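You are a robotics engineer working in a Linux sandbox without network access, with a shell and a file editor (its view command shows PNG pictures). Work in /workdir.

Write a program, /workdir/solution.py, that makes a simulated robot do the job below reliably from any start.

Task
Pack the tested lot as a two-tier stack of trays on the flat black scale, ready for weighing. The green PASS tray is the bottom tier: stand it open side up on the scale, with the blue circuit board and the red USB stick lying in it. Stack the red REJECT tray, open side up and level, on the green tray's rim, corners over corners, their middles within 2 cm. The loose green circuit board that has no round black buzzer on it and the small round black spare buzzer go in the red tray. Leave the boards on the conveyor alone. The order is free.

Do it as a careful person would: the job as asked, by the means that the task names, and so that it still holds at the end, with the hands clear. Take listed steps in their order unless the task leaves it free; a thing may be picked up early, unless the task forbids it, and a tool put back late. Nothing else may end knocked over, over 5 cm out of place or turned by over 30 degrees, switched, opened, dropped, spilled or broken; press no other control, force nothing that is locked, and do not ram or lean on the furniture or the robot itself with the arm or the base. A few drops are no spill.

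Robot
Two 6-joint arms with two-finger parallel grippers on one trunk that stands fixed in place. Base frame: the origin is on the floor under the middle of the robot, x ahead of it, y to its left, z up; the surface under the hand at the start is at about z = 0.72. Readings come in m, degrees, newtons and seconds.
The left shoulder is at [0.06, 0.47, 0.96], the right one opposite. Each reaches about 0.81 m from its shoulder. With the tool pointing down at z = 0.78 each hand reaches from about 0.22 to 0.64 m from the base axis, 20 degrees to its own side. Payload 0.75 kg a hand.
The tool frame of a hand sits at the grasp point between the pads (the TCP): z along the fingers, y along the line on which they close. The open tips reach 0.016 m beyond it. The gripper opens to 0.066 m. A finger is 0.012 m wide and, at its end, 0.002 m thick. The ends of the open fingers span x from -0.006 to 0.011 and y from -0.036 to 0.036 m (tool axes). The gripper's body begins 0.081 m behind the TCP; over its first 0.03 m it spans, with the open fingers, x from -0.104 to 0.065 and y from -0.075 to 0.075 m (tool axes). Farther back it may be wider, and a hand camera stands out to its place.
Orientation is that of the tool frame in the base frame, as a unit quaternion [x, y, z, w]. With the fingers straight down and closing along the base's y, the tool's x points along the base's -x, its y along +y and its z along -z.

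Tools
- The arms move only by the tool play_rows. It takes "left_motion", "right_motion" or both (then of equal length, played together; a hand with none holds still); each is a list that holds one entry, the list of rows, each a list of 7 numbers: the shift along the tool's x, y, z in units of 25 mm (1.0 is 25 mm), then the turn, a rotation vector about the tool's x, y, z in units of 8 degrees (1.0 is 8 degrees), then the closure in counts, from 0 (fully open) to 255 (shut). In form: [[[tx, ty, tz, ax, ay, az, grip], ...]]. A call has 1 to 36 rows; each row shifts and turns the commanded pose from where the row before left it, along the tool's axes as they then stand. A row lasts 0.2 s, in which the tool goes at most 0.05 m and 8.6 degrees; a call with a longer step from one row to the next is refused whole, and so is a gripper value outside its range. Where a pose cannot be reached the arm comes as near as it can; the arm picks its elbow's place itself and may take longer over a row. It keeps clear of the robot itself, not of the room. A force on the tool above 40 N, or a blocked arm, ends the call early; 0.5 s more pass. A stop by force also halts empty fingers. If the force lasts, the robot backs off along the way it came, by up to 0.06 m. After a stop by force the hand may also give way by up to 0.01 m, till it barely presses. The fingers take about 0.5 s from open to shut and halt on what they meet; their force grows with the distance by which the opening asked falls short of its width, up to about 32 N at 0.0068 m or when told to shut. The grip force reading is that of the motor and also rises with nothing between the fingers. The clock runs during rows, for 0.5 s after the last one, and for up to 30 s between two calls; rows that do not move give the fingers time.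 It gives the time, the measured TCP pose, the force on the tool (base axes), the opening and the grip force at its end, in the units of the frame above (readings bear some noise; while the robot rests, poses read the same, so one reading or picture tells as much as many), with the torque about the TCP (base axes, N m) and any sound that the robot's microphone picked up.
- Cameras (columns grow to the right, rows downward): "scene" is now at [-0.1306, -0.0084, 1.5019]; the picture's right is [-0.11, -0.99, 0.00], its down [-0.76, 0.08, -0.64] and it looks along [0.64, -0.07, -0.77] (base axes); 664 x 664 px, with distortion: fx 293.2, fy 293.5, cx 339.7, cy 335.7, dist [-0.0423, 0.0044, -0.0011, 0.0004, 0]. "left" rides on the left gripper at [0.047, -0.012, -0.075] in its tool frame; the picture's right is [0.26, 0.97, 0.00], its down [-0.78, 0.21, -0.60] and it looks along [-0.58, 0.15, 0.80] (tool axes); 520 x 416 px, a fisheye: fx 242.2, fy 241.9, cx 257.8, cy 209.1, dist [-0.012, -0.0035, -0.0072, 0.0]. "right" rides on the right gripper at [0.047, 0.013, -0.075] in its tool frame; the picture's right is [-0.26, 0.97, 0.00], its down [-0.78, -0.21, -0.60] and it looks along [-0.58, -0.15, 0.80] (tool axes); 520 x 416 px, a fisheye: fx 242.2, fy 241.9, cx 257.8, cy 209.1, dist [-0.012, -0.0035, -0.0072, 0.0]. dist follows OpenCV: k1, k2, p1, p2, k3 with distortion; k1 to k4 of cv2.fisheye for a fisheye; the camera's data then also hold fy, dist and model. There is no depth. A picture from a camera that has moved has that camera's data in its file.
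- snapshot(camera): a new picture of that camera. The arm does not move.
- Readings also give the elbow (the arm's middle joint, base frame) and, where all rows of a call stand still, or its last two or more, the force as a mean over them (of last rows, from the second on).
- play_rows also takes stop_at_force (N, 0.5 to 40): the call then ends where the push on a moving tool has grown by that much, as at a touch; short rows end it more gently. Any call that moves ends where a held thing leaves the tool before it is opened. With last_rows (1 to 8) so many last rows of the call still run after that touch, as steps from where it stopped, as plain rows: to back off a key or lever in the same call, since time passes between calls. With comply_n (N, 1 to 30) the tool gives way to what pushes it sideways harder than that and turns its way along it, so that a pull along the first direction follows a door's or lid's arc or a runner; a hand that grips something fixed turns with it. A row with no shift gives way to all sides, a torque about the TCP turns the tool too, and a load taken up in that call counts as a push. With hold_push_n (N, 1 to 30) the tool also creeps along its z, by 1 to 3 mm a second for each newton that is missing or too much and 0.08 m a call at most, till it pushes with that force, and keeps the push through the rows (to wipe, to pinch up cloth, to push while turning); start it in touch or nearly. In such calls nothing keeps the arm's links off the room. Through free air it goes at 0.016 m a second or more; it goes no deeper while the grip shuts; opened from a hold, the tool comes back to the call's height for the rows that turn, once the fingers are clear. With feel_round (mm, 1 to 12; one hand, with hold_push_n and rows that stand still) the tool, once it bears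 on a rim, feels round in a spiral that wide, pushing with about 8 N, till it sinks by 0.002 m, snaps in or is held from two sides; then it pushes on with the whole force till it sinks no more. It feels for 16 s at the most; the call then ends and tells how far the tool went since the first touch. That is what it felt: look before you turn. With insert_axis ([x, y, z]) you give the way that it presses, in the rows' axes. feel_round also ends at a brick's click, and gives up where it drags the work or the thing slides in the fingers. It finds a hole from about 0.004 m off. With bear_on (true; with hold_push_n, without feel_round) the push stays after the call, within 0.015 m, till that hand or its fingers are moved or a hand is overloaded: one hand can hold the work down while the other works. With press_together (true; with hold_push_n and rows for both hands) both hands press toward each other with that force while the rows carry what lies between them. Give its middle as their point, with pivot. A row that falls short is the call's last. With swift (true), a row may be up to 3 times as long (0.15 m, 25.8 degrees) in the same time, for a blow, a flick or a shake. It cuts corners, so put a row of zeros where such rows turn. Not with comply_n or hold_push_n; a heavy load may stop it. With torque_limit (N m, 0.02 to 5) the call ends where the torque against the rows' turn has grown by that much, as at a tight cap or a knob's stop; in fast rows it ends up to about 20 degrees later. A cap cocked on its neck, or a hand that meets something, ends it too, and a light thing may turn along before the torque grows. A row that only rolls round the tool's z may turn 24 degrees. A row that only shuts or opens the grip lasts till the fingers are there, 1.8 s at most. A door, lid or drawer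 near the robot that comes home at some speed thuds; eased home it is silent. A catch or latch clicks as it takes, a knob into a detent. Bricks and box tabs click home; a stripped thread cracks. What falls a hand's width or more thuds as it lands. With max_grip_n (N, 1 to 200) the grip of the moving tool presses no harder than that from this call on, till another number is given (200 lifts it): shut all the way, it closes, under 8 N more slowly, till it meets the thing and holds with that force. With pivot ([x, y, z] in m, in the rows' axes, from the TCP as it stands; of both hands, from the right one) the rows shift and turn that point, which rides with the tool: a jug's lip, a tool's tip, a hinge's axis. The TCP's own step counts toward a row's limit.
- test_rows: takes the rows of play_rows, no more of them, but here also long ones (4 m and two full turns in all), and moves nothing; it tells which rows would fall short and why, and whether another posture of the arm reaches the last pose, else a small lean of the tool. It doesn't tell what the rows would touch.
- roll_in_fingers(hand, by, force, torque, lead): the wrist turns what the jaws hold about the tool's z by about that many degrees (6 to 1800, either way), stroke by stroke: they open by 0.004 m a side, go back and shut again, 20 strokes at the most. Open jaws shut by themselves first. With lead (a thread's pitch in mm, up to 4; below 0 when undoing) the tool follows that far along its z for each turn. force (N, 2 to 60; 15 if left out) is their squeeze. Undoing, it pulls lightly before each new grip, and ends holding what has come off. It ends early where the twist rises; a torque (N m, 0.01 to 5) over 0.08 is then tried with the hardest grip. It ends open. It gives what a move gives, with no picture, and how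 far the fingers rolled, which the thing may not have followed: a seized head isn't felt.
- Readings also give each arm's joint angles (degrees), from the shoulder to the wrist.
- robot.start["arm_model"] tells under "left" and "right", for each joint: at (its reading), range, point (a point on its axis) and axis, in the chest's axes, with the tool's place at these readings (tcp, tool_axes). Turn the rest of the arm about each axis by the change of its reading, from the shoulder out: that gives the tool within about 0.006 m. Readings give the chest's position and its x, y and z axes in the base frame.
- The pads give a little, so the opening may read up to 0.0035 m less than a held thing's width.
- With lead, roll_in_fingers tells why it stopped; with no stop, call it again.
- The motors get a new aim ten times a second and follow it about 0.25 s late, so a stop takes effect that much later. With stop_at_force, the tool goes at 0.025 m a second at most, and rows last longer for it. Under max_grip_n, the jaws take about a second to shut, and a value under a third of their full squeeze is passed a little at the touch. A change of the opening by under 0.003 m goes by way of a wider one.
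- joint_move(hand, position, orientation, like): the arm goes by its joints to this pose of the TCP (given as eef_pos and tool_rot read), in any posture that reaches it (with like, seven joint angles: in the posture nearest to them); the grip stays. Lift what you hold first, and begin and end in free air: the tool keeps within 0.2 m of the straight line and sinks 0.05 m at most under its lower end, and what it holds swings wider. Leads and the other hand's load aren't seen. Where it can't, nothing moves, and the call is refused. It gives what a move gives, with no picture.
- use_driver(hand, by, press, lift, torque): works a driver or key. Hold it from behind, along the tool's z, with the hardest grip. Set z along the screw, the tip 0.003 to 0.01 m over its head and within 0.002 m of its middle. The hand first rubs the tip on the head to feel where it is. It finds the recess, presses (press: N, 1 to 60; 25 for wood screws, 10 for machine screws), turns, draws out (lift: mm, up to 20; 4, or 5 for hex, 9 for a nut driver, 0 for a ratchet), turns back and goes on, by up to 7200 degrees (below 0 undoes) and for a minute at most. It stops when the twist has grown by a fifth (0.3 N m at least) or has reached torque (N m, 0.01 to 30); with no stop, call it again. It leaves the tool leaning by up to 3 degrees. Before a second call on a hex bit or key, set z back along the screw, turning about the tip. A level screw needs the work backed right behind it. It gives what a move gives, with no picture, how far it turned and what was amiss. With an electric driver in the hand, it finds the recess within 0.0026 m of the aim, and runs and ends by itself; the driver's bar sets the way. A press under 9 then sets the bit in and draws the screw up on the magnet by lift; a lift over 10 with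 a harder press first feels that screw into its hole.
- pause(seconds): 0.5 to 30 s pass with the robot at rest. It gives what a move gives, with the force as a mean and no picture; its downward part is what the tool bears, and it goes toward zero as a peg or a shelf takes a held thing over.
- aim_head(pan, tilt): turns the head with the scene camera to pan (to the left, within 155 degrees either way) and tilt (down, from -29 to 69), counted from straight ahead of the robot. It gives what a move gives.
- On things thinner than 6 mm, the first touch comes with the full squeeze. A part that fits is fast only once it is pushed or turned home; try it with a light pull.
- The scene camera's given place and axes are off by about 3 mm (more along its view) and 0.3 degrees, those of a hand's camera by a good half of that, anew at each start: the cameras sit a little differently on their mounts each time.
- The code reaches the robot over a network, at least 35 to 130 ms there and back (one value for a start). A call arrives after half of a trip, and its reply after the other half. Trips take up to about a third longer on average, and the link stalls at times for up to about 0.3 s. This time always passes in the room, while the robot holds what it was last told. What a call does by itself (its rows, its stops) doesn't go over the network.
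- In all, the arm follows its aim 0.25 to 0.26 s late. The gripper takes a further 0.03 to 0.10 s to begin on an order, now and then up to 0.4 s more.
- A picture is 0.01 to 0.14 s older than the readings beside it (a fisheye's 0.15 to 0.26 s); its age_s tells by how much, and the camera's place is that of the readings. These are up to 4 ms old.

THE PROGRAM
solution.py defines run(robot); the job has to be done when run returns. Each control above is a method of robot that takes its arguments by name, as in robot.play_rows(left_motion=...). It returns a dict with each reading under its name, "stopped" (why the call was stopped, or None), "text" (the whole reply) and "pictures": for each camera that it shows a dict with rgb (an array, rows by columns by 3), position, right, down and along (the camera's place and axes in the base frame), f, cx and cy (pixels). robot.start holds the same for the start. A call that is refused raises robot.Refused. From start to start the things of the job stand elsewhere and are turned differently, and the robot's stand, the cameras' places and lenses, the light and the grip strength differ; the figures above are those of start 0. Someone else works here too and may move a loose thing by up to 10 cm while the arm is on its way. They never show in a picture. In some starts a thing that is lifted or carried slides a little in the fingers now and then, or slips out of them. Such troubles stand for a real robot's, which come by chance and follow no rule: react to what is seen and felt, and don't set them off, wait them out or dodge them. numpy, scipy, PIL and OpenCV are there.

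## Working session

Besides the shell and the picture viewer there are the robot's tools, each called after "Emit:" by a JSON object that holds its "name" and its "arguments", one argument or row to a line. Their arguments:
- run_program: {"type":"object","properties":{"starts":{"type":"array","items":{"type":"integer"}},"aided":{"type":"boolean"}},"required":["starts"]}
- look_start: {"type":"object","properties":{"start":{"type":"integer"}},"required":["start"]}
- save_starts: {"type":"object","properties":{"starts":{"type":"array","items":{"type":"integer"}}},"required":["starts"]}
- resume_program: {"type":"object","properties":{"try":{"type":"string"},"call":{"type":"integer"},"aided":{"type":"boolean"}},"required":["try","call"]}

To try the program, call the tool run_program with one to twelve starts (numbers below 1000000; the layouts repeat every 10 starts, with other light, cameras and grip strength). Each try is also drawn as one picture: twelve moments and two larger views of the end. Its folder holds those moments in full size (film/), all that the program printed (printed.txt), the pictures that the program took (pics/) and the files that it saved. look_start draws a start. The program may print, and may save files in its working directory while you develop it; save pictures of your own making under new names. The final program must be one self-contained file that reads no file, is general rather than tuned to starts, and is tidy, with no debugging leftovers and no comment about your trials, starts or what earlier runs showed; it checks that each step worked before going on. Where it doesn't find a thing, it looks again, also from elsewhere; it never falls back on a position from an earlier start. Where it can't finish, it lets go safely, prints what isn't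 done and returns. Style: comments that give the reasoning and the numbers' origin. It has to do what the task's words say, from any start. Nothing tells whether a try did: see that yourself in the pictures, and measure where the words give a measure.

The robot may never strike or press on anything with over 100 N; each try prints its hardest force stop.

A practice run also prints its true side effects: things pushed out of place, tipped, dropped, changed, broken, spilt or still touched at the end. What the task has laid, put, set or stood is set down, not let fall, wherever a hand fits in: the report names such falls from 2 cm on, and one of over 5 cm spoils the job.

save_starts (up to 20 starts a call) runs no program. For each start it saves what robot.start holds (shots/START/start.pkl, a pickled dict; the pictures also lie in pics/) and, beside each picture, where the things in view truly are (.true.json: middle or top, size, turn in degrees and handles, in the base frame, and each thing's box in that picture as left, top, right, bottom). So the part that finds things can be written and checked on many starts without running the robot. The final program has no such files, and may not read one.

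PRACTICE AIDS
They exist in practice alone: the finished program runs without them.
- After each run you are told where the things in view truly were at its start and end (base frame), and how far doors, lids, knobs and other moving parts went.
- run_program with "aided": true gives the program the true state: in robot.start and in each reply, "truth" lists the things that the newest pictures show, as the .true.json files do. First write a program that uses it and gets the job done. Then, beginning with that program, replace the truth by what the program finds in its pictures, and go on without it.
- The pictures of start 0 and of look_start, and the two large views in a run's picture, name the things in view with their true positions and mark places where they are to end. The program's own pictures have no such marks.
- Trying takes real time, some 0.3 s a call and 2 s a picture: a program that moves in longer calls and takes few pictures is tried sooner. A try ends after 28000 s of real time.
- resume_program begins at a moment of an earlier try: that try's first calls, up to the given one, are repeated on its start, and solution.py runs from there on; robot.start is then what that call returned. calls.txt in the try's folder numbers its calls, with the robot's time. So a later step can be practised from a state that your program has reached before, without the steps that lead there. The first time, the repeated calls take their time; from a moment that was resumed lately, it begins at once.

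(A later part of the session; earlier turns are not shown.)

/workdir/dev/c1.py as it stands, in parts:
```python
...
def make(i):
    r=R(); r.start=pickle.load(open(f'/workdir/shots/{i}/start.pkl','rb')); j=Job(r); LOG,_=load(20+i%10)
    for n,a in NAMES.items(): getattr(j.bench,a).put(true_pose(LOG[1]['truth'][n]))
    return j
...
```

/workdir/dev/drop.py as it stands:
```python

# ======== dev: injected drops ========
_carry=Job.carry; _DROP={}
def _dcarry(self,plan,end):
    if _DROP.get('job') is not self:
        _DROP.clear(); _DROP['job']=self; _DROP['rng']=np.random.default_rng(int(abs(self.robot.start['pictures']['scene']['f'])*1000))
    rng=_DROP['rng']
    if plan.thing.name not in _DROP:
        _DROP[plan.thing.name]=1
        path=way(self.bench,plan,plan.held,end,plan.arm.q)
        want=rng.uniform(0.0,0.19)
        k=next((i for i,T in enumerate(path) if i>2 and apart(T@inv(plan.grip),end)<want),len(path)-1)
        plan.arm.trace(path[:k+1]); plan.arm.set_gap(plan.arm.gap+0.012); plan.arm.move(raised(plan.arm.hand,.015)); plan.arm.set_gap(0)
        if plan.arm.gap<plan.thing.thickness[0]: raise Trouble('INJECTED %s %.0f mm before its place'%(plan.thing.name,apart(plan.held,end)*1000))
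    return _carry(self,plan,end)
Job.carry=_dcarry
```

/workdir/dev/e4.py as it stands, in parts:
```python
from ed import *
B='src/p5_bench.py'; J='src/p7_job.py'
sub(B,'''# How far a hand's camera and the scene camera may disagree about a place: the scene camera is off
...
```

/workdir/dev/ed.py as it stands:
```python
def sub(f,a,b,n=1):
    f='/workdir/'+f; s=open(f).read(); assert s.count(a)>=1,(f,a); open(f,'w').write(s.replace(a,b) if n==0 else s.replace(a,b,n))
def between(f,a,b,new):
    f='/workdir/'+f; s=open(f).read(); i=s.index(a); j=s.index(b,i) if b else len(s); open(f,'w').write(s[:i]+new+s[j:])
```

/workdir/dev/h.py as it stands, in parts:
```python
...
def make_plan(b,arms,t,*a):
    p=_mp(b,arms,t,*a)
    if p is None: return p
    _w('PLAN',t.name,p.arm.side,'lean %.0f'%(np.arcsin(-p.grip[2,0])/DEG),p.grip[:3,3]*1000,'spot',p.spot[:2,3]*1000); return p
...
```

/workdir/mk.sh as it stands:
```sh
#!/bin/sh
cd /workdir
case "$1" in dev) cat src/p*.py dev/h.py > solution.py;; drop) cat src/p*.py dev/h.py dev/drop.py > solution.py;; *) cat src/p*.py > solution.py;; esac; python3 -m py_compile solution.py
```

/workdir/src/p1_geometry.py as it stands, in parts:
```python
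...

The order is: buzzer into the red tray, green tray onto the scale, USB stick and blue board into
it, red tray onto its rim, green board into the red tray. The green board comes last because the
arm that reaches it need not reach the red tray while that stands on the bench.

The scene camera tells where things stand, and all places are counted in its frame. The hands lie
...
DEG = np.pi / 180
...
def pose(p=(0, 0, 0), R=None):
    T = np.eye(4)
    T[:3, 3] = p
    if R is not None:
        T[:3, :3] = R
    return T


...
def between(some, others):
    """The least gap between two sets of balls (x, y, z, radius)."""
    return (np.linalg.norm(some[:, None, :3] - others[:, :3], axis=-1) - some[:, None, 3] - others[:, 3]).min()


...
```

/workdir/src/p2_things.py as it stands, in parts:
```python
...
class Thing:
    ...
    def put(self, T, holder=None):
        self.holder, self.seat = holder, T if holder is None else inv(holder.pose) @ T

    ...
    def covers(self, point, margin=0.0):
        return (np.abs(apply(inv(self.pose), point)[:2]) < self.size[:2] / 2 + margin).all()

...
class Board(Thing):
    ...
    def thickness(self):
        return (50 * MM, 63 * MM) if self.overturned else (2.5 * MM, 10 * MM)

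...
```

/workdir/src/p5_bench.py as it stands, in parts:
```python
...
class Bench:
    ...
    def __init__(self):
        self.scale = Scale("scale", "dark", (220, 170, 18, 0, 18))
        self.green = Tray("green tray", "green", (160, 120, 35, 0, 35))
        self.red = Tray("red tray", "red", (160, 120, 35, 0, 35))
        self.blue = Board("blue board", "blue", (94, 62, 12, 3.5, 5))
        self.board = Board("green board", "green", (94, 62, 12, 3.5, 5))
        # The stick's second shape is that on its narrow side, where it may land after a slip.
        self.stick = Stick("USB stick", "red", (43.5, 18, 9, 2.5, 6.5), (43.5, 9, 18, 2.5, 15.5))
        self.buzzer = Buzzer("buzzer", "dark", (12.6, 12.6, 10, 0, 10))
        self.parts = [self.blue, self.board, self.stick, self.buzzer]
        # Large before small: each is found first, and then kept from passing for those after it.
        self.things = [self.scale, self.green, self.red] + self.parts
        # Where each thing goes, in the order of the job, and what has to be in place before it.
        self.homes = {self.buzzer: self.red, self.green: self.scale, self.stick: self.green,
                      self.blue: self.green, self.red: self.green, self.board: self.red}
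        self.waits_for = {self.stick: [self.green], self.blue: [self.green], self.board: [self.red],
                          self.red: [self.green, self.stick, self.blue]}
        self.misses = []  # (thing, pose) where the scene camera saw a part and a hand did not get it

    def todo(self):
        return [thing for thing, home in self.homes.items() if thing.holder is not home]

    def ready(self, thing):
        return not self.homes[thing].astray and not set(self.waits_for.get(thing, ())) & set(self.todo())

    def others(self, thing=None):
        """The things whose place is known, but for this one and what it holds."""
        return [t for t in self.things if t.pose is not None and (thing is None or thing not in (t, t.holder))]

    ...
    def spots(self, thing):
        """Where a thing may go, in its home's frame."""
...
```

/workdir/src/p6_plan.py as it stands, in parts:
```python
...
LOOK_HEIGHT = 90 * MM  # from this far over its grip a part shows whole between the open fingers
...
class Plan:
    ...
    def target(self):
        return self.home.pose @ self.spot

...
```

View /workdir/v/a.png

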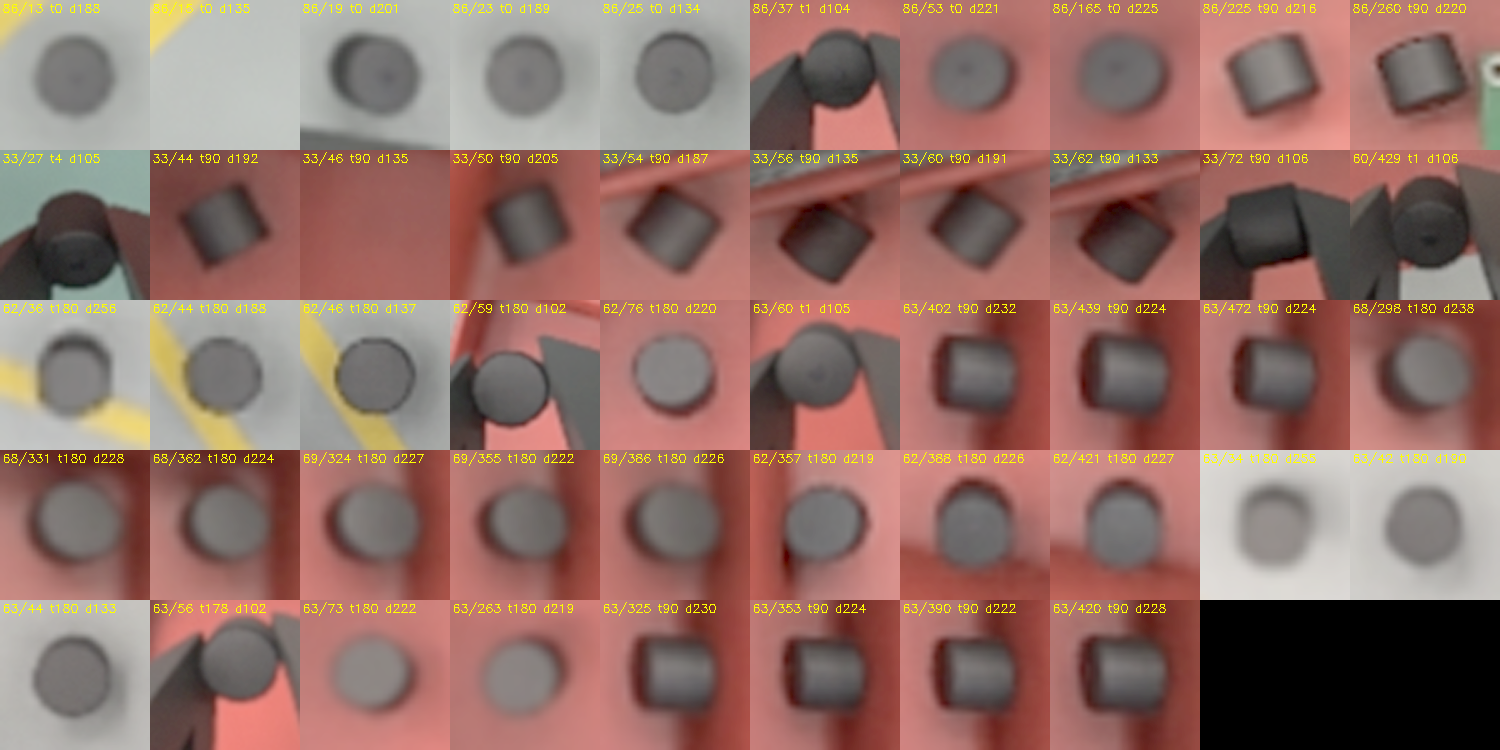

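```bash
cd /workdir/dev && grep -h "SOUGHT" ../runs/009*/log.txt ../runs/01[0-3]*/log.txt ../runs/016*/log.txt ../runs/02*/log.txt | cut -c1-150; cat c1.py | head -40; ls ../shots | tr '\n' ' '
```

```text
[234] SOUGHT green board [ 9 10  0 -1]
[222] SOUGHT green board None [ 7.4  3.1 -2.   0.3  4.7] true tilt 0 z [0.72, 0.732]
[257] SOUGHT green board None [ 6.2  3.4 -2.1  0.8  4. ] true tilt 0 z [0.72, 0.732]
[206] SOUGHT green board None [ 9.1 -0.9  2.5  0.3  2.5] true tilt 0 z [0.72, 0.732]
[186] SOUGHT red tray None [ 1.8 -1.4 -0.1  0.1  0.8] true tilt 0 z [0.72, 0.755]
# offline: plans from the true layouts
from lib import *
import time
NAMES={'kitchen scale':'scale','pass tray':'green','reject tray':'red','circuit board':'blue','circuit board without a buzzer':'board','usb stick':'stick','spare buzzer':'buzzer'}
class R: pass
def make(i):
    r=R(); r.start=pickle.load(open(f'/workdir/shots/{i}/start.pkl','rb')); j=Job(r); LOG,_=load(20+i%10)
    for n,a in NAMES.items(): getattr(j.bench,a).put(true_pose(LOG[1]['truth'][n]))
    return j
if __name__=='__main__':
  for i in range(10):
    j=make(i); b=j.bench; out=''; t0=time.time()
    for t,h in b.homes.items():
        try: p=make_plan(b,j.arms,t)
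        finally: pass
        a=p.arm; q0=a.angles(t.pose@p.grip); q1=a.angles(h.pose@p.spot@p.grip); lean=np.arcsin(-p.grip[2,0])/DEG
        out+='| %s%s c%.0f l%.0f r%.0f>%.0f '%(t.name[0]+t.name.split()[-1][0],a.side[0],p.cost,lean,q0[5]/DEG,q1[5]/DEG)
        if t is b.red:
            w=j.arms[a is j.arms[0]]; P=j.post(p,w)
            out+='w%s eye%s'%((((p.target@p.grip)-h.pose)[:2,3]*1000).round(),(((P@w.mount)-h.pose)[:2,3]*1000).round())
        t.put(h.pose@p.spot,h)
    print(i,out,'%.1fs'%(time.time()-t0))
0 1 10 11 12 13 14 15 16 17 18 19 2 3 4 5 6 7 8 9 
```

```bash
cd /workdir/dev && cat > e5.py <<'E'
from ed import *
B='src/p5_bench.py'; G='src/p1_geometry.py'
sub(B,'''        self.homes = {self.buzzer: self.red, self.green: self.scale, self.stick: self.green,
                      self.blue: self.green, self.red: self.green, self.board: self.red}
        self.waits_for = {self.stick: [self.green], self.blue: [self.green], self.board: [self.red],
                          self.red: [self.green, self.stick, self.blue]}
''','''        self.homes = {self.green: self.scale, self.stick: self.green, self.blue: self.green,
                      self.red: self.green, self.buzzer: self.red, self.board: self.red}
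''')
between(B,'    def ready(self','    def others(','''    def ready(self, thing):
        """Whether its home is in place; the red tray, as a lid, also waits for what goes under it."""
        first = [self.homes[thing]] + [self.stick, self.blue] * (thing is self.red)
        return not set(first) & set(self.todo())

''')
sub(G,'''The order is: buzzer into the red tray, green tray onto the scale, USB stick and blue board into
it, red tray onto its rim, green board into the red tray. The green board comes last because the
arm that reaches it need not reach the red tray while that stands on the bench.
''','''The stack is built from the bottom up: green tray onto the scale, USB stick and blue board into
it, red tray onto its rim, buzzer and green board into that. So both trays are carried empty, and
the scale, in the middle of the bench, is a place that either arm reaches.
''')
E
python3 e5.py; cat > c3.py <<'E'
from c1 import *
import c1
_aw=awkwardness
rng=np.random.default_rng(0)
for i in range(10):
    out=''
    for k in range(4):
        j=make(i); b=j.bench
        if k:
            a=rng.uniform(0,6.3); b.buzzer.put(pose((0.08*np.cos(a),0.08*np.sin(a),0))@b.buzzer.pose)
            if b.scale.covers(b.buzzer.pose[:3,3],.02) or b.buzzer.pose[0,3]>0.63: continue
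        for t,h in b.homes.items():
            if t in (b.buzzer,b.board):
                p=make_plan(b,j.arms,t)
                if p is None: out+='| %s NONE %s'%(t.name,t.pose[:2,3]*1000); t.put(h.pose@b.spots(t)[0],h); continue
                room=b.room(t); c0=_aw(p.arm,t.pose@p.grip,p.opening,room,LOOK_HEIGHT)[0]; c1_=_aw(p.arm,p.target@p.grip,t.thickness[1]+.004,room,.07)[0]
                if t is b.buzzer or k==0: out+='| %s%s l%.0f c%.1f %.1f '%(t.name[:2],p.arm.side[0],np.arcsin(-p.grip[2,0])/DEG,c0,c1_)
                t.put(p.target,h)
            else: t.put(h.pose@b.spots(t)[0],h)
    print(i,out)
E
python3 c3.py
```

```text
0 | bur l21 c0.0 0.4 | grl l-28 c0.0 0.4 | bur l-14 c0.0 0.9 | bur l21 c0.0 0.4 
1 | bur l7 c0.0 2.5 | grl l-7 c0.0 0.0 | bur l7 c0.0 2.5 | bur l7 c0.0 2.5 | bur l7 c0.0 2.5 
2 | bur l14 c0.0 1.1 | grl l14 c4.5 0.2 | bur l-14 c0.0 0.9 | bur l14 c0.0 1.1 | bur l-14 c0.0 0.9 
3 | bur l21 c0.0 1.4 | grl l-0 c0.0 0.0 | bur l-14 c0.1 2.4 
4 | bur l21 c2.8 0.4 | grl l14 c0.0 0.2 | bur l14 c0.5 1.1 | bur l35 c7.4 3.7 | bur l-0 c0.0 2.2 
5 | bur l-14 c0.2 0.9 | grl l-21 c0.0 0.1 | bur l-14 c0.0 0.9 | bur l-14 c0.0 0.9 
6 | bur l7 c0.0 2.5 | grl l-0 c0.0 0.0 | bur l14 c0.3 4.2 | bur l7 c0.0 2.5 | bur l21 c0.4 5.8 
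7 | bur l-14 c0.0 0.9 | grl l-21 c0.0 1.1 | bur l-14 c0.1 0.9 | bur l-14 c0.0 0.9 | bur l-14 c0.0 0.9 
8 | bur l7 c0.0 2.5 | grl l14 c2.1 0.0 | bur l-14 c0.0 0.9 | bur l28 c0.0 0.0 
9 | bur l7 c0.6 2.5 | grl l-0 c0.0 0.0 | bur l7 c0.0 2.5 | bur l-7 c0.0 1.9 | bur l-7 c0.0 1.9 
```

```bash
cd /workdir && grep -n -B3 -A12 "TROUBLE" runs/021_start81/log.txt | cut -c1-190 | head -40; ./mk.sh dev
```

```text
26-[80] TRUE MOVE usb stick [59. 55.  0.] tilt 0
27-[80]   refit USB stick 0.00 0 [13.5 -6.2  0.   0.   0.   0. ] err None
28-[84] see right USB stick False  None None err [-47.  -53.   -3.1  -9.8   0. ]
29:[84] TROUBLE the USB stick is not where it was seen
30-[87] survey scale[ 5 -3  0  0] green tray*[12 -3  0  0] red tray[ 7 -4  0  0] blue board[ 3 -8  0  2] green board[ 2 -3  0 -1] USB stick[4 0 0 3]
31-[87] PLAN USB stick right lean 7 [ 1.   0.  16.9] spot [-44.  12.]
32-[89] see right green tray True  0.95 1.00 [0.7 0.6] err [11.9 -2.7  0.   0.5  0. ] shift [13.3  0.4 -4. ] [-2.9 -2.   2.2]
33-[92] see right USB stick True  0.87 1.00 [2.8 2.8] err [ 9.3  2.8 -4.6 -0.   0. ]
34-[94]   refit USB stick 0.85 51 [-0.7 -0.2 -2.1 -0.2 -0.7 -0.7] err [ 8.6  2.6 -6.8 -0.8  0.7]
35-[103] touch right over 3.3 hand-goal [ 1.5 -0.4  3.3  0.2 -0.1 -0. ] deficits [-0.6  1.3  1.1  0.9  1.2  2.5  4.9]
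36-[104] picked USB stick gap 17.1
37-[106]   refit USB stick 0.69 20 [-3.6 -1.4  5.5 -0.1 -1.2  0.5] err [ 3.  -3.2  2.2 -0.4  1. ]
38-[106]   refit green tray 1.00 48 [-0.2 -1.3 -2.5 -0.4 -0.1 -0.2] err [11.7 -3.9 -2.5  0.3  0.4]
39-[115] touch right over 2.8 hand-goal [ 2.2  0.8  2.9  0.3 -0.1  0. ] deficits [ 0.  -1.7 -1.  -1.7  0.5  3.3]
40-[120] see right green tray True  0.97 1.00 [0.6 0.7] err [11.7 -0.9  0.   0.3  0. ] shift [12.7  1.9 -5. ] [-2.6 -2.2  1.6]
41-[120] see right USB stick True  0.98 1.00 [3.  2.9] err [ 5.3 -1.  -0.8  0.2  0. ]
```

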